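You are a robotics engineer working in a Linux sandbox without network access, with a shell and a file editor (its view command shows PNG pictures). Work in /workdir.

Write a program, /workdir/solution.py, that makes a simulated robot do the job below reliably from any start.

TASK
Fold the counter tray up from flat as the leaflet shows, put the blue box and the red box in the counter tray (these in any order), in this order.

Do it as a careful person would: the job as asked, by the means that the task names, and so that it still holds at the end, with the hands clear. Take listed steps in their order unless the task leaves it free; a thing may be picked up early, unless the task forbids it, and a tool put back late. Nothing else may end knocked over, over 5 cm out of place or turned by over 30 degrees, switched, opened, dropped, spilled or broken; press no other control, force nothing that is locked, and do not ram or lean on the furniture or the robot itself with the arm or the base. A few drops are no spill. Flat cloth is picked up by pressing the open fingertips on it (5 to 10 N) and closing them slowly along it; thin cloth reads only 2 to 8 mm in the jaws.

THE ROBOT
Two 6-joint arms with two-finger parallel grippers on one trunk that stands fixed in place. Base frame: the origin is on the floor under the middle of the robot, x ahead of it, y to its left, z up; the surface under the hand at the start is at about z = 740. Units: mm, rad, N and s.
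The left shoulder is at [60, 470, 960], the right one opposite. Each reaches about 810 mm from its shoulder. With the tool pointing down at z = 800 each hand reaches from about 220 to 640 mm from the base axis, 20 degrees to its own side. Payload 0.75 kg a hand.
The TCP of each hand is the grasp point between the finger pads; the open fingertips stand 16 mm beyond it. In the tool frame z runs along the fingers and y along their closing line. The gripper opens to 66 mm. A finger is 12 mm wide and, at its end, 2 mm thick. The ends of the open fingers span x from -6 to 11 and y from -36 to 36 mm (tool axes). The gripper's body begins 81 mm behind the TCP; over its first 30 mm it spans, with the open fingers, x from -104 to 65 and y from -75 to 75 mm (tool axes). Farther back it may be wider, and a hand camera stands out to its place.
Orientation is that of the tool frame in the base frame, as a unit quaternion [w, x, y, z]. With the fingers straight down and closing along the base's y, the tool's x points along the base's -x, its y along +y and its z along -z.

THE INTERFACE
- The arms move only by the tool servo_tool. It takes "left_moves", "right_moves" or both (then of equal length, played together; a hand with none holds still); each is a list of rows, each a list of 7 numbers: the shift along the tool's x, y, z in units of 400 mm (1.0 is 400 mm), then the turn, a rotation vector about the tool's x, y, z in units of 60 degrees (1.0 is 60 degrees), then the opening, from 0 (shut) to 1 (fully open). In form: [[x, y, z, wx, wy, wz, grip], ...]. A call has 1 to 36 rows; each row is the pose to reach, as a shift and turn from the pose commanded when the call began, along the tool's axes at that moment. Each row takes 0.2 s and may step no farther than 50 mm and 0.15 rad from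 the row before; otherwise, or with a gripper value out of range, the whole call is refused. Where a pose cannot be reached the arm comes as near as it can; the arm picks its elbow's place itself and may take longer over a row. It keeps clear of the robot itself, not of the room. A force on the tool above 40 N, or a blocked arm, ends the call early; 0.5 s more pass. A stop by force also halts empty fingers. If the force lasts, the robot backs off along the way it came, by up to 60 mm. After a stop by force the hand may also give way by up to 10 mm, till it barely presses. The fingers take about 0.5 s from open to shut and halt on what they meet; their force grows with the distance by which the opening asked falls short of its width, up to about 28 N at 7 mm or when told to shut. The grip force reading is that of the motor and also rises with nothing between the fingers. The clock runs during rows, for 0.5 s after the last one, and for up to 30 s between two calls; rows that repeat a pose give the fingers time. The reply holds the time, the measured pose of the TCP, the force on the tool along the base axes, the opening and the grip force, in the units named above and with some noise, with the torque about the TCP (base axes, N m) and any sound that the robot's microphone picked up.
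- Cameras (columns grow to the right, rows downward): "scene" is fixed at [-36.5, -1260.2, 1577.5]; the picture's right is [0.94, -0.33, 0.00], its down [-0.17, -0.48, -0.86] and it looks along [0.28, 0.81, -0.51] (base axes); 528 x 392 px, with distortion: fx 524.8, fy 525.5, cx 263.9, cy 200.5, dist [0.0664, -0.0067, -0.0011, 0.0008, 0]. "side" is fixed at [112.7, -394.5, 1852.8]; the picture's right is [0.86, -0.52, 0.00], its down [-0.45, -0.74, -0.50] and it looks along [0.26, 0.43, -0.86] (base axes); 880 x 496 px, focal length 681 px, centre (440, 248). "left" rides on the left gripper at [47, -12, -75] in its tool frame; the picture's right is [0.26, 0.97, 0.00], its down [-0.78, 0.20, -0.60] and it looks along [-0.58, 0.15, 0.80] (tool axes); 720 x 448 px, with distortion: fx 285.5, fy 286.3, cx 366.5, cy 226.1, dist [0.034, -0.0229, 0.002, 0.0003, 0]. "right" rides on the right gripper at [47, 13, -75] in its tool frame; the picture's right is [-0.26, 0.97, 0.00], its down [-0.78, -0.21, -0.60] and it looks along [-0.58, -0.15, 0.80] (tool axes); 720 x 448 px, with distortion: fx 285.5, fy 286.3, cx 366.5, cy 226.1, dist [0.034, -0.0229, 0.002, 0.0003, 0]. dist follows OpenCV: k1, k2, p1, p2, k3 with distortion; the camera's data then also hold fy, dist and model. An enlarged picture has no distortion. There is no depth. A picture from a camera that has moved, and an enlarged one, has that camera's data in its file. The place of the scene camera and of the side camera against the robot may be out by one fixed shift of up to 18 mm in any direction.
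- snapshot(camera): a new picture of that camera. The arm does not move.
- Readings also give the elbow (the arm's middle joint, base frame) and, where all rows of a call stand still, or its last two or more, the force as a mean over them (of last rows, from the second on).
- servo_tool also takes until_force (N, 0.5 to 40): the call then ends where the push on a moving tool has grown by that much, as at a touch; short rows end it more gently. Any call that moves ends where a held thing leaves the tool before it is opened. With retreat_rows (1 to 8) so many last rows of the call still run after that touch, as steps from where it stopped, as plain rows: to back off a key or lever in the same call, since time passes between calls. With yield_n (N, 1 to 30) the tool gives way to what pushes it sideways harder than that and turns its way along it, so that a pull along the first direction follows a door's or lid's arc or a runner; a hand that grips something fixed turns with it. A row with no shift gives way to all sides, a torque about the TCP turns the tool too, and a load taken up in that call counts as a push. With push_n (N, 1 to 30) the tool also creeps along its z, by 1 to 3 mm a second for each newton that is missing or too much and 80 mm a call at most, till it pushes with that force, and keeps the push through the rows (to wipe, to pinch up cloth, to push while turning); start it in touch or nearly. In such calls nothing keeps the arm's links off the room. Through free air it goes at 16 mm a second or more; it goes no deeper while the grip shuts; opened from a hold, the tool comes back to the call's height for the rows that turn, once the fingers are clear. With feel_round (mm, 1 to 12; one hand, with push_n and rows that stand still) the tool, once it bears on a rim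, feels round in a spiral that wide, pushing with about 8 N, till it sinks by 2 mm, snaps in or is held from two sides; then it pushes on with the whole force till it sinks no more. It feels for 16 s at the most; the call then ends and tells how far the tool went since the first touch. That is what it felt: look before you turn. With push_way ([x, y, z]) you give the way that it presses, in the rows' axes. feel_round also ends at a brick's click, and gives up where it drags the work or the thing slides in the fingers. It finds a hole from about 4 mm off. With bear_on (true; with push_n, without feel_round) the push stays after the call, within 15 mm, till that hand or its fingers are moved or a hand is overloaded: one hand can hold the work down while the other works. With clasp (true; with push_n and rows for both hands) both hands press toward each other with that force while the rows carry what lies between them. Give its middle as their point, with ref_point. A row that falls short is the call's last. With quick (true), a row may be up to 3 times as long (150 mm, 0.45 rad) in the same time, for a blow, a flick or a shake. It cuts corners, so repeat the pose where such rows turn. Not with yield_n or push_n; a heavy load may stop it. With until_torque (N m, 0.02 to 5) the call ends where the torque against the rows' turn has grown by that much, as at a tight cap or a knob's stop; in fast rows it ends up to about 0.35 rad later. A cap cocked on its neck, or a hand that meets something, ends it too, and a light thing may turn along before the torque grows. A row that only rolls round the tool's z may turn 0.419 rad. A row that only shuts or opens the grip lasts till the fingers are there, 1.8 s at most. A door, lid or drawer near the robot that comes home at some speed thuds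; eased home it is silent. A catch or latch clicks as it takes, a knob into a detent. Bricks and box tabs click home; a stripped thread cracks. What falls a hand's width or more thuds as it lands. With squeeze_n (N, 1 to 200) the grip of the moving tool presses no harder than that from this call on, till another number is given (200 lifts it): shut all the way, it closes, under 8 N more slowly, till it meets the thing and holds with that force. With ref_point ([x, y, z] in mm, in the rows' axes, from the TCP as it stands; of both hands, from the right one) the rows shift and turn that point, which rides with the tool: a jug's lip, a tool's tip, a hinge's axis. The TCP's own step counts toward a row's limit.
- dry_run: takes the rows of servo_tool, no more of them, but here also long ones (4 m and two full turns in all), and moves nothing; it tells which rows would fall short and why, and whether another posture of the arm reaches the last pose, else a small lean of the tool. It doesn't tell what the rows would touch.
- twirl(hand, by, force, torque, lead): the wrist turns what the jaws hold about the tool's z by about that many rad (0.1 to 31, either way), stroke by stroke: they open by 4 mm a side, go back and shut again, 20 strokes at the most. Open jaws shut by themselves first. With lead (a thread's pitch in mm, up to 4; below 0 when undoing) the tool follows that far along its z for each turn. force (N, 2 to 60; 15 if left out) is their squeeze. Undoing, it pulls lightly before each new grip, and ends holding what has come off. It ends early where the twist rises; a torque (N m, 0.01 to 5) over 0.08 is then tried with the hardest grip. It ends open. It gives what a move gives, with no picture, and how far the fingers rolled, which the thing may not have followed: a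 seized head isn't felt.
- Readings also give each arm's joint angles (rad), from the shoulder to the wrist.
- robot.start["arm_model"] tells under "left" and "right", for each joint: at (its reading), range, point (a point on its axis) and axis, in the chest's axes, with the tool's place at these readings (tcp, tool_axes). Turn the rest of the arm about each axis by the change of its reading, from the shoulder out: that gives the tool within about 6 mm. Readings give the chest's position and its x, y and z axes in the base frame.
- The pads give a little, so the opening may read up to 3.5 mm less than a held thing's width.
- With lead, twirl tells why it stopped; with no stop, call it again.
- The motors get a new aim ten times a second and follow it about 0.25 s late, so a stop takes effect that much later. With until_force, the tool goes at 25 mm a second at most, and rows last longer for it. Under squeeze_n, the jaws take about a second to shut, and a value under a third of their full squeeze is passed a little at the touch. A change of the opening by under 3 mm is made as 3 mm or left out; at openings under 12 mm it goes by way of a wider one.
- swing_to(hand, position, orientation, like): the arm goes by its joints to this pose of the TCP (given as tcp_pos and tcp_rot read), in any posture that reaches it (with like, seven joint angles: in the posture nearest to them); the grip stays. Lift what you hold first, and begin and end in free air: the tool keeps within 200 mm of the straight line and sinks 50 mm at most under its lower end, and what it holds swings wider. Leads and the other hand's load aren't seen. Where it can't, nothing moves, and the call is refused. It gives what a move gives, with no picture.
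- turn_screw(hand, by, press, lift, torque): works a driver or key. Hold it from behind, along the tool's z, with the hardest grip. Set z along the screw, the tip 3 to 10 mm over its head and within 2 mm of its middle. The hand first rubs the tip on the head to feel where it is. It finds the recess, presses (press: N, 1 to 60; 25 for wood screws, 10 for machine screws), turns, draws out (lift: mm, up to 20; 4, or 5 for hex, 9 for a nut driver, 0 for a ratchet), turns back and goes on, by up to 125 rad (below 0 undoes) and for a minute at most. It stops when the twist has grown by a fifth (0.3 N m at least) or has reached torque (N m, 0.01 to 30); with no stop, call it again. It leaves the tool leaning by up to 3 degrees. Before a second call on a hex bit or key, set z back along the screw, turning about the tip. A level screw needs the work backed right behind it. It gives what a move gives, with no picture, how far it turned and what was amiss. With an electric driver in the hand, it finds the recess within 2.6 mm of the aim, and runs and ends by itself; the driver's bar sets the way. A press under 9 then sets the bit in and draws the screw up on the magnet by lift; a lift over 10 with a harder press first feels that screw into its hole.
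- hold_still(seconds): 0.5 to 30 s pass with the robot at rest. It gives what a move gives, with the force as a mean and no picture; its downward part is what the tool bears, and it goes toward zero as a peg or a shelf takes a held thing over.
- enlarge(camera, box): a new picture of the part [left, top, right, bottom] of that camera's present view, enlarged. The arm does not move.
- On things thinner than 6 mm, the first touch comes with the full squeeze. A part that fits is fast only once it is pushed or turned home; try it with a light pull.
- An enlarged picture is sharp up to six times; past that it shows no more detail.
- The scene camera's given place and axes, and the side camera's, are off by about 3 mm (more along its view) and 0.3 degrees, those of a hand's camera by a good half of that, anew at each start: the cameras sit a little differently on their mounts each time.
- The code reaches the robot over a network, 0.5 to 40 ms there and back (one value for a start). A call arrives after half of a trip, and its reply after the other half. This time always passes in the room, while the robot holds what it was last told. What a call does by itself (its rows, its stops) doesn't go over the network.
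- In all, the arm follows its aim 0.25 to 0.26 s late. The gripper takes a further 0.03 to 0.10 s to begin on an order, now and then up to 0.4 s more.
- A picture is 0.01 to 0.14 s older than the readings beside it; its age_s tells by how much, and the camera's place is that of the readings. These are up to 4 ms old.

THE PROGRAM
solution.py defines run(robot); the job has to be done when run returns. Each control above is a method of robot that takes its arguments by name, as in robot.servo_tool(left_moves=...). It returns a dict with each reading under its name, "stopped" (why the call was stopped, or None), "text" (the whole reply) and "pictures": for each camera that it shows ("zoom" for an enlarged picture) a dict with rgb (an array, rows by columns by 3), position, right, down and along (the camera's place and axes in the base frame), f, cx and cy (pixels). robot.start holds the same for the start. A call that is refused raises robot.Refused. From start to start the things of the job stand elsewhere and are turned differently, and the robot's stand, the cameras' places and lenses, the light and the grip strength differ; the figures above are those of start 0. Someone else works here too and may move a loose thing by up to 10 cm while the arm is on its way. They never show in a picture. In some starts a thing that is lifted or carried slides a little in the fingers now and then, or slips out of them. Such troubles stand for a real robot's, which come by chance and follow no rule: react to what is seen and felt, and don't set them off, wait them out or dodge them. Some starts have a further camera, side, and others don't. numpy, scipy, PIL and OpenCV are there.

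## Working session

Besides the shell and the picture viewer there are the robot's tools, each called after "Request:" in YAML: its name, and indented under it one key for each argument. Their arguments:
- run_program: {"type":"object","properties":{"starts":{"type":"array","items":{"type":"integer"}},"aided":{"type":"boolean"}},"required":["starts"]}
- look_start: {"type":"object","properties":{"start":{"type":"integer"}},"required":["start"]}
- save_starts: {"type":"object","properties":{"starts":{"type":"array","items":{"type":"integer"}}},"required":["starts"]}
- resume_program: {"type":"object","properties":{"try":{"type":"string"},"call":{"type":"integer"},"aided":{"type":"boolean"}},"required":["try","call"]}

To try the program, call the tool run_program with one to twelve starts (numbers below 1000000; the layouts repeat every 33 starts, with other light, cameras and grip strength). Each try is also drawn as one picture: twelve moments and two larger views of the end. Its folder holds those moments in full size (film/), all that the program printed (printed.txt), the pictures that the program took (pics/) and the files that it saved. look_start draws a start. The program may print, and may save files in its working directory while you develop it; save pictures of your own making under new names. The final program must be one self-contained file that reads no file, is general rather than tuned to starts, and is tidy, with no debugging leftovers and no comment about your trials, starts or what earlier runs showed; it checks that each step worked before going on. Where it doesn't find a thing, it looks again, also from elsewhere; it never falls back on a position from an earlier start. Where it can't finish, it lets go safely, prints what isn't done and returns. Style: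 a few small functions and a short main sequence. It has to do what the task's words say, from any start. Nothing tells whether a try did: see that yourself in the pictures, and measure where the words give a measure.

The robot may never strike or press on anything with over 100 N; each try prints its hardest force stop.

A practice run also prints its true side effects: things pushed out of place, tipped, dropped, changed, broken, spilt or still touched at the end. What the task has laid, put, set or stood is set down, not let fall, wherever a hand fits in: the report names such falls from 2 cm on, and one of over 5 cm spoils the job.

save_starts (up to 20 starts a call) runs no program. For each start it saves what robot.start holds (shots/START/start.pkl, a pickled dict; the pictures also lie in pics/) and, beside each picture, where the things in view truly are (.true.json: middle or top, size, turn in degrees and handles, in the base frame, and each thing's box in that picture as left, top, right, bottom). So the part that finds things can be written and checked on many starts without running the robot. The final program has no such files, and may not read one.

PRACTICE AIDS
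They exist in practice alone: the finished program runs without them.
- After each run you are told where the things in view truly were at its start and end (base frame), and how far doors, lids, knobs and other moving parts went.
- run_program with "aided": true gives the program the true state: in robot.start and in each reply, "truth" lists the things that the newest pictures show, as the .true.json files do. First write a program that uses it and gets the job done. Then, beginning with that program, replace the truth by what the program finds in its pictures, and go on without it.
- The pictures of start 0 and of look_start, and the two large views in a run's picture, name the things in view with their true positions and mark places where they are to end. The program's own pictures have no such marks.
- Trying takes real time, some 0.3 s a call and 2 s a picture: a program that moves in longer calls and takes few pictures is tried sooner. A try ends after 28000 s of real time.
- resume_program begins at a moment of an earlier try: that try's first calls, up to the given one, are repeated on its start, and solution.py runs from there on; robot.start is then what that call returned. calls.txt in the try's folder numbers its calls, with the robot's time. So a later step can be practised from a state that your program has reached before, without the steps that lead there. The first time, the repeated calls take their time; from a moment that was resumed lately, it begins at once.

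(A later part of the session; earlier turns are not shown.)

```bash
cd /workdir && ls && cat final.sh mk.sh && wc -l src/*.py && cat src/a_arm.py
```

```text
__pycache__
a_arm_v7.py
an1.py
an10.py
an11.py
an12.py
an13.py
an14.py
an15.py
an16.py
an2.py
an3.py
an4.py
an5.py
an6.py
an7.py
an8.py
an9.py
b_see_old.py
b_see_v7.py
c_fold_old.py
c_fold_v2.py
c_fold_v3.py
c_fold_v4.py
c_fold_v5.py
c_fold_v6.py
c_fold_v7.py
cal.pkl
e1.py
e10.py
e11.py
e12.py
e13.py
e14.py
e15.py
e16.py
e17.py
e18.py
e19.py
e2.py
e20.py
e21.py
e22.py
e3.py
e4.py
e5.py
e6.py
e7.py
e8.py
e9.py
fake.py
final.sh
final_v1.py
kin.py
last.sh
lay.py
lg.py
lg10.py
lg11.py
lg2.py
lg3.py
lg4.py
lg5.py
lg6.py
lg7.py
lg8.py
lg9.py
lib0.py
lib1.py
log.pkl
mk.sh
mk22.sh
mont.py
off.py
ov.py
pics
pnp.py
rep.py
rs.sh
runs
shots
solution.py
src
start0
summ.py
t_box.py
v
vis0.py
#!/bin/bash
cat src/a_arm.py src/b_see.py src/c_fold.py | grep -v '# DBG$' > solution.py; python3 -m py_compile solution.py; wc solution.py
#!/bin/bash
# mk.sh experiment.py START : build solution.py for an experiment and dry-check it
cat src/a_arm.py src/b_see.py src/[c-w]_*.py src/dbg.py $1 > solution.py 2>/dev/null; python3 -m py_compile solution.py
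  366 src/a_arm.py
  231 src/b_see.py
  561 src/c_fold.py
   82 src/dbg.py
 1240 total
"""Folds a roll-end counter tray up from its flat blank and puts two boxes in it.

Units are mm, N and degrees; joints are in rad. The tray frame has its origin on the table under
the middle of the tray's floor, X across the tray (away from the robot), Y along it (to the left).
"""
import re
from collections import namedtuple
from contextlib import suppress
from itertools import product

import cv2
import numpy as np
from scipy.ndimage import map_coordinates
from scipy.optimize import least_squares
from scipy.spatial.transform import Rotation

X, Y, Z = np.eye(3)
SIDE = {"left": 1, "right": -1}
OTHER = {"left": "right", "right": "left"}
TABLE = 740.0
OPEN = 66.0


class Failed(Exception):
    """A step could not be finished."""


# ---------------------------------------------------------------- geometry

def vec(*parts):
    return np.array(parts, float)


def unit(v):
    return v / np.linalg.norm(v, axis=-1, keepdims=True)


def from_rotvec(v):
    return cv2.Rodrigues(np.asarray(v, float))[0]


def to_rotvec(R):
    return Rotation.from_matrix(R).as_rotvec()


def turn(axis, degrees):
    return from_rotvec(axis * np.radians(degrees))


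class Frame(namedtuple("Frame", "p R")):
    """A rigid placement."""

    def __matmul__(self, other):
        return Frame(self.point(other.p), self.R @ other.R)

    def point(self, points):
        return self.p + np.asarray(points, float) @ self.R.T

    def inverse(self):
        return Frame(-self.p @ self.R, self.R.T)

    def nudged(self, shift, rotvec):
        return self @ Frame(shift, from_rotvec(rotvec))

    def toward(self, other, part):
        way = self.inverse() @ other
        return self.nudged(way.p * part, to_rotvec(way.R) * part)

    def steps_to(self, other, mm, rad):
        way = self.inverse() @ other
        return int(np.ceil(max(1, np.linalg.norm(way.p) / mm, np.linalg.norm(to_rotvec(way.R)) / rad)))


def on_table(x, y, yaw):
    return Frame(vec(x, y, TABLE), turn(Z, yaw))


def place_of(thing):
    return on_table(thing["x"], thing["y"], thing["yaw"])


BASE = on_table(0, 0, 0)
STILL = Frame(np.zeros(3), np.eye(3))


# ---------------------------------------------------------------- arms

class Pose(namedtuple("Pose", "p R width push", defaults=(OPEN, np.zeros(3)))):
    """The middle between the fingertips, the tool's axes, the opening and the force to push with."""

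    def plus(self, shift):
        return self._replace(p=self.p + shift)

    def pushing(self, force):
        return self._replace(push=force)

    def opened(self, width):
        return self._replace(width=width)

    def swung(self, R, about):
        return self._replace(p=about + R @ (self.p - about), R=R @ self.R)


def facing(heading, dip, roll=0):
    """The axes of a tool that points to this heading, so far below the level."""
    return turn(Z, heading) @ turn(Y, 90 + dip) @ turn(Z, roll)


def fingertip(at, R, side, width=OPEN):
    """The pose that puts at a point the lowest corner of the fingertip on that side of the hand."""
    return Pose(at - R[:, 1] * np.sign(R[:, 1] @ side) * width / 2 + R[:, 0] * np.clip(50 * R[2, 0], -5, 5), R, width)


def pressing(pose):
    """Poses that press down firmly and then ease off; the joints' friction keeps up the force."""
    return [pose.pushing(-force * Z) for force in (0, 6, 13, 13, 13, 9)]


TIPS = Frame(vec(1, 0, 16), np.eye(3))
UPPER_ARM, FOREARM, HAND = 305.85, 300.0, 199.7
JOINT_ZERO = vec(0, 0.19595, -0.19595, 0, -0.0008, 0)
STIFFNESS = vec(160, 220, 380, 50, 110, 22) * 1000
LAG = np.array([[0, 0, 3, 0], [11, -24, 6, 14], [2, -5, 6, 4], [0, -3, 3, 2], [0, -3, 5, 0], [0, 0, 3, 0]]) / 1000
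LAG_DOUBT = np.array([[1, 0, 1, 0], [4, 4, 4, 4], [3, 3, 3, 3], [3, 5, 2, 3], [3, 5, 2, 3], [2, 0, 1, 0]]) / 1000


class Arm:
    """One arm's kinematics, its calibration, and the lag of its soft joints behind their command."""

    def __init__(self, hand, reading):
        self.hand = hand
        self.shoulder = vec(60, 470 * SIDE[hand], 960)
        self.signs = np.where([1, 0, 0, 1, 0, 1], -SIDE[hand], 1)
        self.errors = np.zeros((3, 6))
        self.lag, self.doubt = LAG.copy(), np.diag(np.r_[LAG_DOUBT.ravel(), np.zeros(6)] ** 2)
        self.read(reading)
        self.reset_command(10)
        self.drop_plan()

    def reset_command(self, doubt):
        """Takes the arm's present pose for its command, give or take so many mm."""
        self.command = self.tcp(self.q)
        self.doubt[24:, 24:] += np.diag(np.repeat([doubt, doubt / 300], 3) ** 2)

    def drop_plan(self):
        self.goal, self.opening = self.q, min(OPEN, self.width)
        self.way, self.trim, self.push = np.zeros(6), np.zeros(6), np.zeros(3)

    def read(self, reading):
        self.q = np.delete(reading[self.hand + "_joint angles"], 2) + JOINT_ZERO
        self.force = np.array(reading[self.hand + "_ft_force"])
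        self.width = reading[self.hand + "_gripper_width"]

    def chain(self, q):
        """The joints' places and axes, and the TCP."""
        p, R, places, axes = self.shoulder, np.eye(3), [], []
        for angle, axis, link in zip(q, self.signs[:, None] * [Z, Y, Y, Z, Y, Z], (0, UPPER_ARM, FOREARM, 0, 0, HAND)):
            places.append(p)
            axes.append(R @ axis)
            R = R @ from_rotvec(axis * angle)
            p = p + R[:, 2] * link
        return np.array(places), np.array(axes), Frame(p, R)

    def tcp(self, q):
        return self.chain(q)[2]

    def displaced(self, shift, tilt):
        """A shift, and a turn about the shoulder."""
        R = from_rotvec(tilt)
        return Frame(self.shoulder + shift - R @ self.shoulder, R)

    def true_tcp(self, q, errors):
        """The TCP, given the errors of the joints' zeros, the arm's base and the camera's mount."""
        return self.displaced(*errors[1].reshape(2, 3)) @ self.tcp(q + errors[0])

    def tips(self, q):
        return self.true_tcp(q, self.errors) @ TIPS

    def joints(self, tips, near):
        """The joint readings that put the fingertips at a place, or None if it is out of reach."""
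        p, R = self.displaced(*self.errors[1].reshape(2, 3)).inverse() @ tips @ TIPS.inverse()
        wrist = p - R[:, 2] * HAND - self.shoulder
        bend = (wrist @ wrist - UPPER_ARM ** 2 - FOREARM ** 2) / (2 * UPPER_ARM * FOREARM)
        if abs(bend) > 0.98:
            return None
        waist, elbow = np.arctan2(wrist[1], wrist[0]), np.arccos(bend)
        lift = np.arctan2(np.hypot(*wrist[:2]), wrist[2]) - np.arctan2(np.sin(elbow), UPPER_ARM / FOREARM + bend)
        M = (from_rotvec(Z * waist) @ from_rotvec(Y * (lift + elbow))).T @ R
        both = [self.signs * vec(waist, lift, elbow, np.arctan2(s * M[1, 2], s * M[0, 2]), s * np.arccos(min(M[2, 2], 1)),
                                 np.arctan2(s * M[2, 1], -s * M[2, 0])) - self.errors[0] for s in (1, -1)]
        return min(both, key=lambda q: np.abs(q - near).sum())

    def reach(self, tips):
        q = self.joints(tips, self.goal)
        if q is None:
            raise Failed(f"the {self.hand} hand can't reach {tips.p.round()}")
        return q

    def can_reach(self, tips, bend=0.45):
        """Whether the fingertips get to a place with the elbow bent at least so far."""
        q = self.joints(tips, vec(0, 0.7, 1.3, 0, 1.1, 0))
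        return q is not None and bend < q[2] < 2.55 and abs(q[5]) < 2.7

    def lagging(self):
        return np.linalg.norm(self.tips(self.q).p - self.tips(self.goal).p)

    def torques(self, q, force):
        places, axes, tcp = self.chain(q)
        return np.cross(axes, tcp.point(TIPS.p) - places) @ force

    def lag_terms(self, q):
        """Per joint, what its lag depends on: the weight that it bears and the way that it last moved."""
        places, axes, tcp = self.chain(q)
        load = np.cross(axes, tcp.point([0, 0, -110]) - places) @ -Z / 500
        return np.column_stack([np.ones(6), load, self.way, self.way * np.abs(load)])

    def command_for(self, q):
        """The TCP command that brings the joints to q and leaves them pushing with self.push."""
        self.way = np.clip(self.way + (q - self.goal) / 0.002, -1, 1)
        self.goal = q
        lag = (self.lag * self.lag_terms(q)).sum(1)
        return self.tcp(q + lag + self.trim + self.torques(q, self.push) / STIFFNESS)

    def learn(self):
        """A Kalman update of the lag and of the command, from where a move through free air has ended."""
        places, axes, tcp = self.chain(self.q)
        moves = np.r_[np.cross(axes, tcp.p - places).T, axes.T * 150]
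        by_lag = (moves[:, :, None] * self.lag_terms(self.q)).reshape(6, 24)
        by_command = np.diag(np.repeat([1.0, 150], 3))
        by_command[:3, 3:] = np.cross(np.eye(3), tcp.p - self.shoulder).T
        H = np.c_[by_lag, -by_command]
        miss = np.r_[self.command.p - tcp.p, 150 * to_rotvec(self.command.R @ tcp.R.T)] - by_lag @ self.lag.ravel()
        stuck = moves * (np.abs(self.way) < 1) * LAG[:, 2:].sum(1)
        weight = np.linalg.inv(H @ self.doubt @ H.T + stuck @ stuck.T + 0.6 * np.eye(6))
        if miss @ weight @ miss > 60:
            return
        gain = self.doubt @ H.T @ weight
        self.doubt -= gain @ H @ self.doubt
        lag, shift, tilt = np.split(gain @ miss, [24, 27])
        self.lag += lag.reshape(6, 4)
        self.command = self.displaced(shift, tilt) @ self.command


class Rig:
    """Both arms, moved by poses in the tray frame unless another is given, and what is known of the tray and the boxes."""

    def __init__(self, robot):
        self.robot = robot
        self.arms = {hand: Arm(hand, robot.start) for hand in SIDE}
        self.tray = dict.fromkeys(["x", "y", "yaw", *CREASES], 0.0)
        self.boxes = {}
        self.work_place = self.held = self.slipped = None
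        self.clicks, self.free_end = 0, 1

    @property
    def frame(self):
        return place_of(self.tray)

    def tips(self, hand):
        arm = self.arms[hand]
        return self.frame.inverse() @ arm.tips(arm.q)

    def plan(self, hand, poses, step, frame):
        arm, rows = self.arms[hand], []
        for pose in poses:
            start, opening, push = arm.tips(arm.goal), arm.opening, arm.push
            end = frame @ pose
            count = max(start.steps_to(end, step, min(0.12, step / 200)),
                        int(np.abs(arm.reach(end) - arm.goal).max() * 200 / step))
            for part in np.linspace(0, 1, count + 1)[1:]:
                q = arm.reach(start.toward(end, part))
                arm.opening = opening + (pose.width - opening) * part
                arm.push = push + (frame.R @ pose.push - push) * part
                rows.append((arm.command_for(q), arm.opening))
        return rows

    def move(self, paths, step=25, wait=0, frame=None, **options):
        """Takes each hand through its poses, by about step mm a row."""
        rows = {hand: self.plan(hand, poses, step, frame or self.frame) for hand, poses in paths.items()}
        count = max(map(len, rows.values())) + wait
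        self.send([{hand: r[min(i, len(r) - 1)] for hand, r in rows.items()} for i in range(count)], **options)

    def travel(self, paths, step=35, frame=None):
        """A move that ends in free air."""
        for hand in paths:
            self.arms[hand].trim = np.zeros(6)
        self.move(paths, step, 1, frame)
        for hand in paths:
            self.arms[hand].learn()

    def send(self, rows, **options):
        """Plays rows of {hand: (command, opening)}, on past a few stops for card that left the fingers."""
        stops = 0
        while rows:
            rows = self.subdivided(rows)
            count = min(36, len(rows))
            reply = self.servo(rows[:count], options)
            stop = reply["stopped"] or "".join(re.findall(".* out of reach.*", reply["text"]))
            if stop:
                stops += 1
                aims = {hand: (arm.command, arm.opening) for hand, arm in self.arms.items()}
                for arm in self.arms.values():
                    arm.reset_command(2 if reply["stopped"] else 20)
                row = re.search(r"row (\d+).*left the tool", stop)
                if not row or stops > 5:
                    self.give_up(stop)
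                count = int(row[1]) - 1
                rows = [{**aims, **rest} for rest in rows]
            if self.held:
                self.check_grip(*self.held[:2])
            rows = rows[count:]

    def grips(self, colour, hand):
        return abs(self.arms[hand].width - self.boxes[colour]["size"][1]) < 6

    def check_grip(self, colour, hand):
        if not self.grips(colour, hand):
            self.held, self.slipped = None, colour
            self.give_up(f"the {colour} box has slipped out of the fingers")

    def give_up(self, why):
        for arm in self.arms.values():
            arm.drop_plan()
        raise Failed(why)

    def subdivided(self, rows):
        last, fine = {hand: arm.command for hand, arm in self.arms.items()}, []
        for row in rows:
            count = max(last[hand].steps_to(end, 48, 0.145) for hand, (end, _) in row.items())
            fine += [{hand: (last[hand].toward(end, (i + 1) / count), width) for hand, (end, width) in row.items()}
                     for i in range(count)]
            last = {hand: end for hand, (end, _) in row.items()}
        return fine

    def servo(self, rows, options):
        moves = {}
        for hand in rows[0]:
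            ways = [(self.arms[hand].command.inverse() @ row[hand][0], np.clip(row[hand][1] / OPEN, 0, 1)) for row in rows]
            moves[hand + "_moves"] = [np.r_[way.p / 400, np.degrees(to_rotvec(way.R)) / 60, grip].tolist() for way, grip in ways]
        try:
            reply = self.robot.servo_tool(**moves, **options)
        except self.robot.Refused as refusal:
            self.give_up(refusal)
        self.clicks += reply["text"].count("click")
        for hand, arm in self.arms.items():
            arm.command = rows[-1][hand][0] if hand in rows[-1] else arm.command
            arm.read(reply)
        return reply

    def settle(self, hand, within=1.0, tries=3):
        """Takes out what is left of the lag."""
        arm = self.arms[hand]
        for _ in range(tries):
            if arm.lagging() < within:
                return
            miss = arm.goal - arm.q
            miss[np.abs(miss) < 0.0012] = 0
            arm.trim = np.clip(arm.trim + miss * (miss * arm.way > 0.9 * np.abs(miss)), -0.015, 0.015)
            arm.way = np.where(miss, np.sign(miss), arm.way)
            self.send([{hand: (arm.command_for(arm.goal), arm.opening)}])

    def look(self, camera):
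        picture = self.robot.snapshot(camera=camera)["pictures"][camera]
        return View(picture, self.arms.get(camera))
```

```bash
cd /workdir && sed -n 1,420p src/c_fold.py
```

```text
# ---------------------------------------------------------------- looking

def aside(rig, hand):
    """Where an idle hand waits."""
    return Pose(*rig.frame.inverse() @ BASE @ Frame(vec(300, 300 * SIDE[hand], 260), facing(-30 * SIDE[hand], 90)))


def survey(rig):
    """Views of the whole table from both hands."""
    views = []
    for x, y, z, heading, dip in ((300, 250, 300, 0, 97), (330, 260, 300, -10, 70), (430, 270, 250, -80, 80)):
        rig.travel({hand: [Pose(vec(x, y * side, z), facing(heading * side, dip))] for hand, side in SIDE.items()}, frame=BASE)
        views += [rig.look(hand) for hand in SIDE]
    return views


def find_all(rig):
    """Finds the flat blank and the boxes, and calibrates the arms roughly. Returns the views."""
    views = survey(rig)
    scene = rig.look("scene")
    rig.tray = find(views + [scene], "tray", [rig.tray])
    calibrate(rig, views)
    for colour in BOXES:
        rig.boxes[colour] = find(views + [scene], colour, LYING[:1])
    check(rig, 'found')  # DBG
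    return views + [scene]


def calibrate_closely(rig):
    views = []
    for x, y, z, heading, dip, roll in ((-60, 230, 170, -70, 95, 0), (60, 200, 120, -115, 75, 0), (-20, 120, 150, -90, 55, -110),
                                        (-90, 150, 130, -40, 80, 0), (0, 200, 100, -90, 60, -40), (0, 170, 200, -80, 90, 0)):
        rig.travel({hand: [Pose(vec(x, y * side, z), facing(heading * side, dip, roll * side))] for hand, side in SIDE.items()})
        views += [rig.look(hand) for hand in SIDE]
    sightings = calibrate(rig, views)
    check(rig, 'calibrated')  # DBG
    if min(map(sightings.count, SIDE)) < 3:
        raise Failed("the hand cameras see too little of the blank")


def locate(rig, hands=SIDE, guesses=({},)):
    """Looks where the tray now lies, and which of some guesses at the creases that were last moved is nearest."""
    over = on_table(np.clip(rig.tray["x"], 330, 420), np.clip(rig.tray["y"], -110, 110), 0)
    rig.travel({hand: [Pose(vec(0, 170 * SIDE[hand], 200), facing(-80 * SIDE[hand], 90))] for hand in hands}, frame=over)
    views = [rig.look(hand) for hand in hands]
    shapes = [{**rig.tray, **guess} for guess in guesses]
    spread = {"x": 10, "y": 10, "yaw": 4, **{crease: 3 for crease in CREASES if rig.tray[crease]}, **dict.fromkeys(guesses[0], 15)}
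    tray = min((match(views, "tray", shape, spread) for shape in shapes), key=lambda tray: misfit(views, "tray", tray))
    if misfit(views, "tray", tray) > 0.06:
        print('lost', misfit(views, "tray", tray))  # DBG
        if len(hands) < 2:
            raise Failed("the tray isn't as it was expected")
        views += survey(rig)
        tray = match(views, "tray", find(views + [rig.look("scene")], "tray", shapes), spread)
    rig.tray = tray
    check(rig, 'm%.3f' % misfit(views, "tray", tray))  # DBG


def locate_box(rig, colour, *hands):
    """Looks for a box under the hands and, if it isn't there, all over the table. Returns whether it was there."""
    views = [rig.look(hand) for hand in hands]
    box = match(views, colour, rig.boxes[colour], {"x": 30, "y": 30, "yaw": 30}, 600)
    print('box m%.3f' % misfit(views, colour, box))  # DBG
    there = misfit(views, colour, box) < 0.2
    rig.boxes[colour] = box if there else find(views + survey(rig) + [rig.look("scene")], colour, LYING)
    check(rig, colour)  # DBG
    return there


# ---------------------------------------------------------------- boxes

OVER_WALLS = RIM + 25


def grasp_for(rig, box, goals):
    """A hand, and its pose in the box's frame, that grips a box by its long sides and carries it without stretching far."""
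    for bend, dip, hand in product((0.8, 0.5), (90, 78, 65), sorted(SIDE, key=lambda hand: -SIDE[hand] * (box["y"] - 80))):
        inward = turn(Z, -30 * SIDE[hand]) @ X
        for heading in sorted((0, 180), key=lambda heading: -turn(Z, box["yaw"] + heading)[:, 0] @ inward):
            grasp = Pose((box["size"][2] - 17) * Z, facing(heading, dip), box["size"][1] + 14)
            places = [place_of(box)] + [either_way(goal, grasp) for goal in goals]
            if all(rig.arms[hand].can_reach(place @ grasp.plus(z * Z), bend) for place, z in product(places, (0, 110))):
                return hand, grasp
    raise Failed("the box is out of reach")


def lies_below(rig, colour, hand, pose):
    """Takes a hand to a pose over a box, and looks whether the box is still there."""
    expected = place_of(rig.boxes[colour])
    over = rig.frame.inverse() @ expected @ pose.plus(rig.boxes[colour]["z"] * Z)
    rig.travel({hand: [Pose(*over)], OTHER[hand]: [aside(rig, OTHER[hand])]})
    return locate_box(rig, colour, hand) and expected.steps_to(place_of(rig.boxes[colour]), 20, 0.3) == 1


def pick(rig, colour, *goals):
    """Comes down on a box, watching it, and grips it."""
    rig.slipped = None
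    for _ in range(4):
        hand, grasp = grasp_for(rig, rig.boxes[colour], goals)
        if all(lies_below(rig, colour, hand, grasp.plus(height * Z)) for height in (110, 42)):
            break
    else:
        raise Failed(f"the {colour} box is never where it was last seen")
    frame, low = place_of(rig.boxes[colour]), grasp.plus(rig.boxes[colour]["z"] * Z)
    rig.travel({hand: [low.plus(30 * Z)]}, frame=frame)
    rig.move({hand: [low]}, 15, frame=frame, until_force=22)
    if rig.arms[hand].lagging() < 9:
        rig.move({hand: [low.opened(0)]}, wait=3, frame=frame, squeeze_n=14)
        show(rig, hand, 'grip %.1f' % rig.robot.last[hand + '_grip_force'])  # DBG
        if rig.grips(colour, hand):
            rig.held = colour, hand, grasp.opened(0)
            return hand, grasp.opened(0)
    raise Failed(f"the fingers missed the {colour} box")


def carry(rig, hand, grasp, goal, height):
    """Takes a gripped box to a height over a goal."""
    rig.move({hand: [grasp.plus(height * Z).pushing(3 * Z)]}, 16, frame=goal)
    rig.settle(hand, 2)
    show(rig, hand, 'carried')  # DBG


def set_down(rig, colour, hand, grasp, goal, floor):
    """Lowers a gripped box till it stands, and lets go of it."""
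    box, down = rig.boxes[colour], grasp.plus(floor * Z)
    rig.move({hand: [down.pushing(3 * Z), down, down.pushing(-2 * Z)]}, 10, 1, goal)
    show(rig, hand, 'down')  # DBG
    if rig.arms[hand].lagging() > 20:
        raise Failed(f"something is in the way of the {colour} box")
    rig.held = None
    box.update(x=goal.p[0], y=goal.p[1], z=floor, yaw=np.degrees(to_rotvec(goal.R)[2]))
    rig.move({hand: [down.opened(box["size"][1] + 7).plus(z * Z) for z in (0, 0, 0, 10, 50)]}, 12, frame=goal, squeeze_n=200)
    rig.move({hand: [grasp.plus(130 * Z).opened(OPEN)]}, wait=1, frame=goal)
    locate_box(rig, colour, hand)


def either_way(goal, grasp):
    """A box's goal, turned half round if the hand holds the box that way."""
    return goal @ Frame(0 * Z, turn(Z, 180 * (grasp.R[1, 1] < 0)))


def in_tray(rig, colour, margin=0):
    """Whether a box lies between the tray's walls, with a margin where the fingers grip it."""
    box = rig.boxes[colour]
    beside = place_of(box).point(np.outer((1, -1), (box["size"][1] / 2 + margin) * Y))
    return (np.abs(rig.frame.inverse().point(np.r_[box_solids(box)[0], beside])) < (68, 89, 95)).all()


def free_half(rig):
    return rig.frame.nudged(33 * rig.free_end * Y, 0 * Z)


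def draw_tray_from(rig, colour):
    """Makes room for the fingers, if a box lies close beside an end of the tray."""
    x, y, _ = rig.frame.inverse().point(place_of(rig.boxes[colour]).p)
    if abs(x) < 85 and 95 < abs(y) < 145:
        drag(rig, rig.frame.nudged((y - 150 * np.sign(y)) * Y, 0 * Z))
        locate(rig)


def put_in(rig, colour):
    """Carries a box over the tray, which the other hand watches, and sets it down in the free half."""
    hand, grasp = pick(rig, colour, free_half(rig))
    carry(rig, hand, grasp, place_of(rig.boxes[colour]), OVER_WALLS)
    for _ in range(2):
        locate(rig, [OTHER[hand]])
        goal = either_way(free_half(rig), grasp)
        carry(rig, hand, grasp, goal, OVER_WALLS)
    set_down(rig, colour, hand, grasp, goal, 3)


def load(rig, colour):
    """Gets a box into the tray. One that has slipped in is set down anew, if the fingers fit beside it."""
    locate(rig)
    align(rig, 60, 0.5)
    if rig.slipped == colour:
        locate_box(rig, colour, *SIDE)
    if not in_tray(rig, colour) or rig.slipped == colour and in_tray(rig, colour, 15):
        draw_tray_from(rig, colour)
        put_in(rig, colour)
        locate(rig)
    if not in_tray(rig, colour):
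        raise Failed(f"the {colour} box isn't in the tray")
    rig.free_end = -np.sign(rig.frame.inverse().point(place_of(rig.boxes[colour]).p)[1])


def inspect(rig):
    """Looks whether both boxes still lie in the tray, and loads again one that doesn't."""
    for colour in BOXES:
        locate(rig)
        locate_box(rig, colour, *SIDE)
        if not in_tray(rig, colour):
            load(rig, colour)


# ---------------------------------------------------------------- making room

def work_place(views):
    """Where both hands can fold the tray, with its floor on the table and room behind it."""
    def room(x):
        return bare(views, vec(*product((x - 105, x - 95, x - 85, x + 180, x + 190), range(-250, 251, 20), [TABLE]))).sum()

    return on_table(max((386, 378, 394), key=room), 10, 0)


def clearance(points, start, goal):
    """How far points lie from the blank on its way to the goal, and from the hands as they fold it there."""
    zones = [(start.toward(goal, part), half) for part in np.linspace(0.1, 1, 10) for half in ((122, 147), (62, 214))]
    zones += [(goal, (150, 150)), (goal.nudged(15 * X, 0 * Z), (60, 360))]
    return np.min([np.linalg.norm(np.maximum(np.abs(frame.inverse().point(points)[..., :2]) - half, 0), axis=-1)
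                   for frame, half in zones], 0)


def park(rig, colour, views, goal):
    """Moves a box to a clear spot, if it is in the way."""
    box = place_of(rig.boxes[colour])
    if clearance(box.point(vec(*product((-0.5, 0, 0.5), repeat=3)) * BOX), rig.frame, goal).min() > 15:
        return False
    hand, grasp = pick(rig, colour)
    taken = ~bare(views, GRID) & (np.linalg.norm(GRID - box.p, axis=-1) > 75) & (clearance(GRID, rig.frame, rig.frame) > 10)
    room = 5 * cv2.distanceTransform(cv2.medianBlur(np.uint8(~taken), 3), cv2.DIST_L2, 3)
    reach = GRID - rig.arms[hand].shoulder
    usable = (clearance(GRID, rig.frame, goal) > 80) & (abs(np.hypot(reach[..., 0], reach[..., 1]) - 410) < 130)
    merit = 1000 * usable + np.minimum(room, 125) - 0.2 * np.linalg.norm(GRID - box.p, axis=-1)
    best = np.unravel_index(merit.argmax(), merit.shape)
    print('park', colour, GRID[best], room[best]); cv2.imwrite('room_%s.png' % colour, np.uint8(np.clip(room * (1 + usable), 0, 255)))  # DBG
    spot = either_way(on_table(*GRID[best][:2], np.degrees(np.arctan2(*reach[best][1::-1]))), grasp)
    for place in (place_of(rig.boxes[colour]), spot):
        carry(rig, hand, grasp, place, 18)
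    set_down(rig, colour, hand, grasp, spot, 0)
    return True


def slide(rig, goal):
    """Slides the blank toward a goal under the fingertips: of both hands or, without turning it, of the one that reaches."""
    way = rig.frame.inverse() @ goal
    way = STILL.toward(way, 1 / STILL.steps_to(way, 1000, 0.9))
    middle = {hand: fingertip(3 * Z, facing(-65 * side - rig.tray["yaw"], 68), X, 0) for hand, side in SIDE.items()}
    touch = {hand: middle[hand].plus(100 * side * Y @ rig.frame.R).swung(STILL.toward(way, -0.5).R, 0 * Z)
             for hand, side in SIDE.items()}
    hands = [hand for hand in SIDE if rig.arms[hand].can_reach(rig.frame @ touch[hand])]
    if not hands:
        raise Failed("the blank is out of reach")
    if len(hands) < 2:
        touch, way = {hand: middle[hand] for hand in hands}, Frame(0.7 * way.p, np.eye(3))
    paths = {}
    for hand, pose in touch.items():
        drag = 4 * unit(way.point(pose.p) - pose.p)
        paths[hand] = [Pose(*STILL.toward(way, part) @ pose, 0, drag * (part > 0) - 9 * Z)
                       for part in np.linspace(0, 1, STILL.steps_to(way, 8, 0.05) + 1)]
    rig.travel({hand: [pose.plus(90 * Z), pose.plus(10 * Z)] for hand, pose in touch.items()})
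    rig.move({hand: [touch[hand]] + path for hand, path in paths.items()}, wait=1)
    for hand in paths: show(rig, hand, 'slid')  # DBG
    rig.move({hand: [path[-1].pushing(0 * Z).plus(z * Z) for z in (0, 15, 90)] for hand, path in paths.items()})


def drag(rig, goal):
    """Takes the tray to a goal by its far long wall."""
    hand, angle = "left" if rig.tray["y"] > 0 else "right", rig.tray["wall", 1]
    grip_far_wall(rig, hand)
    rig.move({hand: [on_far_wall(hand, angle).pushing(3 * Z)]}, 8)
    rig.move({hand: [on_far_wall(hand, angle, *row) for row in ((0, 36), (20, 36), (20, 36), (20, 106))]}, 8, frame=goal)


def align(rig, mm=14, rad=0.15):
    """Brings the tray back to the work place, if it was seen to have strayed."""
    for _ in range(5):
        if rig.frame.steps_to(rig.work_place, mm, rad) == 1:
            return
        (drag if rig.tray["wall", 1] > 60 else slide)(rig, rig.work_place)
        locate(rig)
    raise Failed("the tray doesn't get back to the work place")


def make_room(rig):
    """Clears the boxes out of the way, slides the blank to the work place and calibrates the arms on it."""
    views = find_all(rig)
    rig.work_place = work_place(views)
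    for _ in range(8):
        if not any([park(rig, colour, views, rig.work_place) for colour in BOXES]):
            locate(rig)
            if rig.frame.steps_to(rig.work_place, 8, 0.07) == 1:
                return calibrate_closely(rig)
            slide(rig, rig.work_place)
    raise Failed("the blank doesn't get to the work place")


# ---------------------------------------------------------------- folding

def crease_long_wall(rig, side):
    """Bends a flat long wall up a little: one fingertip pins its crease, the other lifts its free edge."""
    hand, out, axis = "left", side * X, -side * Y
    astride = fingertip(125.3 * out + 70 * Y, turn(axis, -2.3) @ facing(-90, 82 + 5 * side), out)
    rig.travel({hand: [astride.plus(70 * Z)]})
    rig.travel({hand: [astride.plus(8 * Z)]})
    rig.move({hand: [astride, astride.pushing(-13 * Z - 3 * out)]}, wait=2)
    pinch = Pose(np.r_[rig.tips(hand).p[:2], astride.p[2]], astride.R, 44, -17 * Z - 3 * out)

    def lifted(degrees):
        return pinch.swung(turn(axis, degrees), np.r_[pinch.p[:2], 3] - 31 * out)

    for angles, press, step, squeeze in ((np.r_[0, 0:4:0.5, 4:10:1.5], 1, 25, 8), (np.r_[10:39:2, 38, 38], 1, 8, 11),
                                         ((38, 32, 26, 19), 0.75, 5, 11)):
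        rig.move({hand: [lifted(angle).pushing(press * pinch.push) for angle in angles]}, step, squeeze_n=squeeze)
        show(rig, hand, 'crease')  # DBG
        if rig.arms[hand].width < 50:
            break
    free = lifted(min(19, angles[-1])).opened(OPEN)
    rig.move({hand: [free] + [free.pushing(0 * Z).plus(z * Z) for z in (0, 10, 60)]}, squeeze_n=200)
    locate(rig, guesses=[{("wall", side): 12}])


def raise_long_wall(rig, side, overfold):
    """Folds a creased long wall well past upright and holds it there, as it springs back a long way."""
    hand, holder, out, axis = "left", "right", side * X, -side * Y
    R = turn(axis, -10) @ facing(-90, 70 - 8 * side)

    def at(angle, effort=1):
        along = turn(axis, angle) @ out
        tip = 64 * out + vec(0, 55, 1.5) + 57 * along - 12 * turn(axis, max(angle, 70)) @ out
        return fingertip(tip, R, out).pushing(effort * (0.035 * angle * np.cross(axis, along) - 3 * along))

    start = max(17, rig.tray["wall", side] - 10)
    hold = fingertip(vec(0, -65, 3) - 17 * out, facing(90, 55), out, 20)
    beside = at(start, 0).plus(12 * out)
    rig.travel({hand: [beside.plus(80 * Z)], holder: [hold.plus(90 * Z)]})
    rig.travel({hand: [beside], holder: [hold.plus(8 * Z)]})
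    rig.move({holder: [hold, hold.pushing(-16 * Z)]})
    over = [at(start, 0), *map(at, np.linspace(start, overfold - 12, 18)), at(overfold - 6, 1.5), at(overfold, 2.2)]
    rig.move({hand: over, holder: [hold.pushing(-16 * Z - pose.push * X) for pose in over]})
    show(rig, hand, 'over')  # DBG
    rig.robot.hold_still(seconds=30)
    rig.move({hand: [at(angle, (angle - 85) / 50) for angle in (125, 110, 95)] + [at(70, 0), at(70, 0).plus(50 * Z)]}, 10)
    rig.move({holder: [hold, hold.plus(90 * Z)]})
    locate(rig, guesses=[{("wall", side): angle, ("ear", side, 1): ear, ("ear", side, -1): ear}
                         for angle, ear in ((85, -8), (92, -35), (30, -1))])


def fold_long_walls(rig):
    locate(rig)
    align(rig, 10, 0.08)
    for side, _ in product((-1, 1), range(5)):
        if rig.tray["wall", side] < 12:
            crease_long_wall(rig, side)
            align(rig)
    for (side, enough), overfold in product(((-1, 86), (1, 82)), (147, 143, 147, 151)):
        if 8 < rig.tray["wall", side] < enough:
            raise_long_wall(rig, side, overfold)
            align(rig, 18)
    if min(rig.tray["wall", 1], rig.tray["wall", -1]) < 75:
        raise Failed("a long wall doesn't stay up")


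def on_far_wall(hand, angle, width=0, height=36):
    lean = turn(Y, 90 - angle)
    return Pose(vec(64, 36 * SIDE[hand], 1.5) + lean @ (height * Z), lean @ facing(-90 * SIDE[hand], 57), width)


def grip_far_wall(rig, hand):
    """Grips the far long wall and presses the tray down by it."""
    angle = rig.tray["wall", 1]
    rig.travel({hand: [on_far_wall(hand, angle, 40, 106)]})
    rig.travel({hand: [on_far_wall(hand, angle, 40)]})
    rig.move({hand: [on_far_wall(hand, angle)] * 3 + pressing(on_far_wall(hand, angle))})
    if not 0.8 < rig.arms[hand].width < 6:
        raise Failed("the fingers missed the long wall")


def hold_upright(rig, hand):
    """Upright, the gripped wall backs the end wall, and its ear is low enough for the roll."""
    rig.move({hand: pressing(on_far_wall(hand, 91))}, 8)
    rig.tray["wall", 1] = 90


def fold_ear(rig, hand, side):
    """Swings an ear in, low down, and pinches it flat against its long wall, so that it springs back to square."""
    locate(rig, [hand], [{("ear", side, SIDE[hand]): angle} for angle in (-30, -5, 30)])
    out, end = side * X, SIDE[hand] * Y
    up, inward = (turn(Y, -side * (rig.tray["wall", side] + more)) @ out for more in (0, 90))

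    def at(angle, finger, width, effort=1):
        along, ahead = (np.cos(a) * end + np.sin(a) * inward for a in np.radians([angle, angle + 90]))
        touch = 64 * out + 87.5 * end + 1.5 * Z + 12 * up + 41 * along - 1.5 * ahead
        R = turn(Y, 10 * side * (angle < 70)) @ facing(-90 * SIDE[hand], 62)
        width = width if finger > 0 else width - touch @ out
        middle = touch + 5 * R[:, 0] - R[:, 1] * np.sign(R[:, 1] @ out) * finger * width / 2
        return Pose(middle, R, width, effort * 0.02 * max(angle, 0) * ahead * (Y if finger < 0 else 1))

    start = rig.tray["ear", side, SIDE[hand]]
    beside = at(start, 1, 46, 0).plus((18 - start / 5) * out)
    swing = [at(angle, 1, 25 - min(angle, 0)) for angle in np.linspace(start, 100, 7)]
    swing += [at(100, 1, 16), at(100, 1, 8), at(100, 1, 0), at(84, 1, 0)]
    pinch = [at(angle, -1, behind) for angle, behind in ((84, 76), (105, 74), (125, 70), (145, 68), (162, 68), (175, 67))]
    rig.travel({hand: [beside.plus(75 * Z)]})
    rig.travel({hand: [beside]}, 15)
    rig.move({hand: swing}, 7)
    rig.move({hand: pinch[:1]}, 2)
    rig.move({hand: pinch[1:] + [pinch[-1].opened(4)]}, 5, wait=2)
    show(rig, hand, 'ear')  # DBG
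    caught = 5 < rig.arms[hand].width < 14
    free = at(75, -1, 80, 0)
    rig.move({hand: [pose.pushing(0 * Z) for pose in pinch[::-1]] + [free, free.plus(70 * Z)]}, 8)
    if not caught:
        raise Failed("the fingers missed an ear")
    rig.tray["ear", side, SIDE[hand]] = 90


def under_end(end, angle, reach):
    """The lower fingertip under an end's flap, which stands at this angle, so far from its foot."""
    return fingertip(vec(25, 91 * end, 1.5) + reach * end * turn(X, end * angle) @ Y, turn(X, -52 * end) @ facing(0, 90), -Z)


def raise_end(rig, hand):
    """The holder lifts the tray so that the hand gets under the end's flap; the hand then breaks its top crease."""
    end, holder = SIDE[hand], OTHER[hand]
    grip = on_far_wall(holder, rig.tray["wall", 1])

    def around(outer, dip, width):
        tip = vec(0, 91 * end, 3) + 50 * end * turn(X, end * outer) @ Y
        return fingertip(tip, turn(X, end * (dip - 90)) @ facing(0, 90), -end * Y, width)
```

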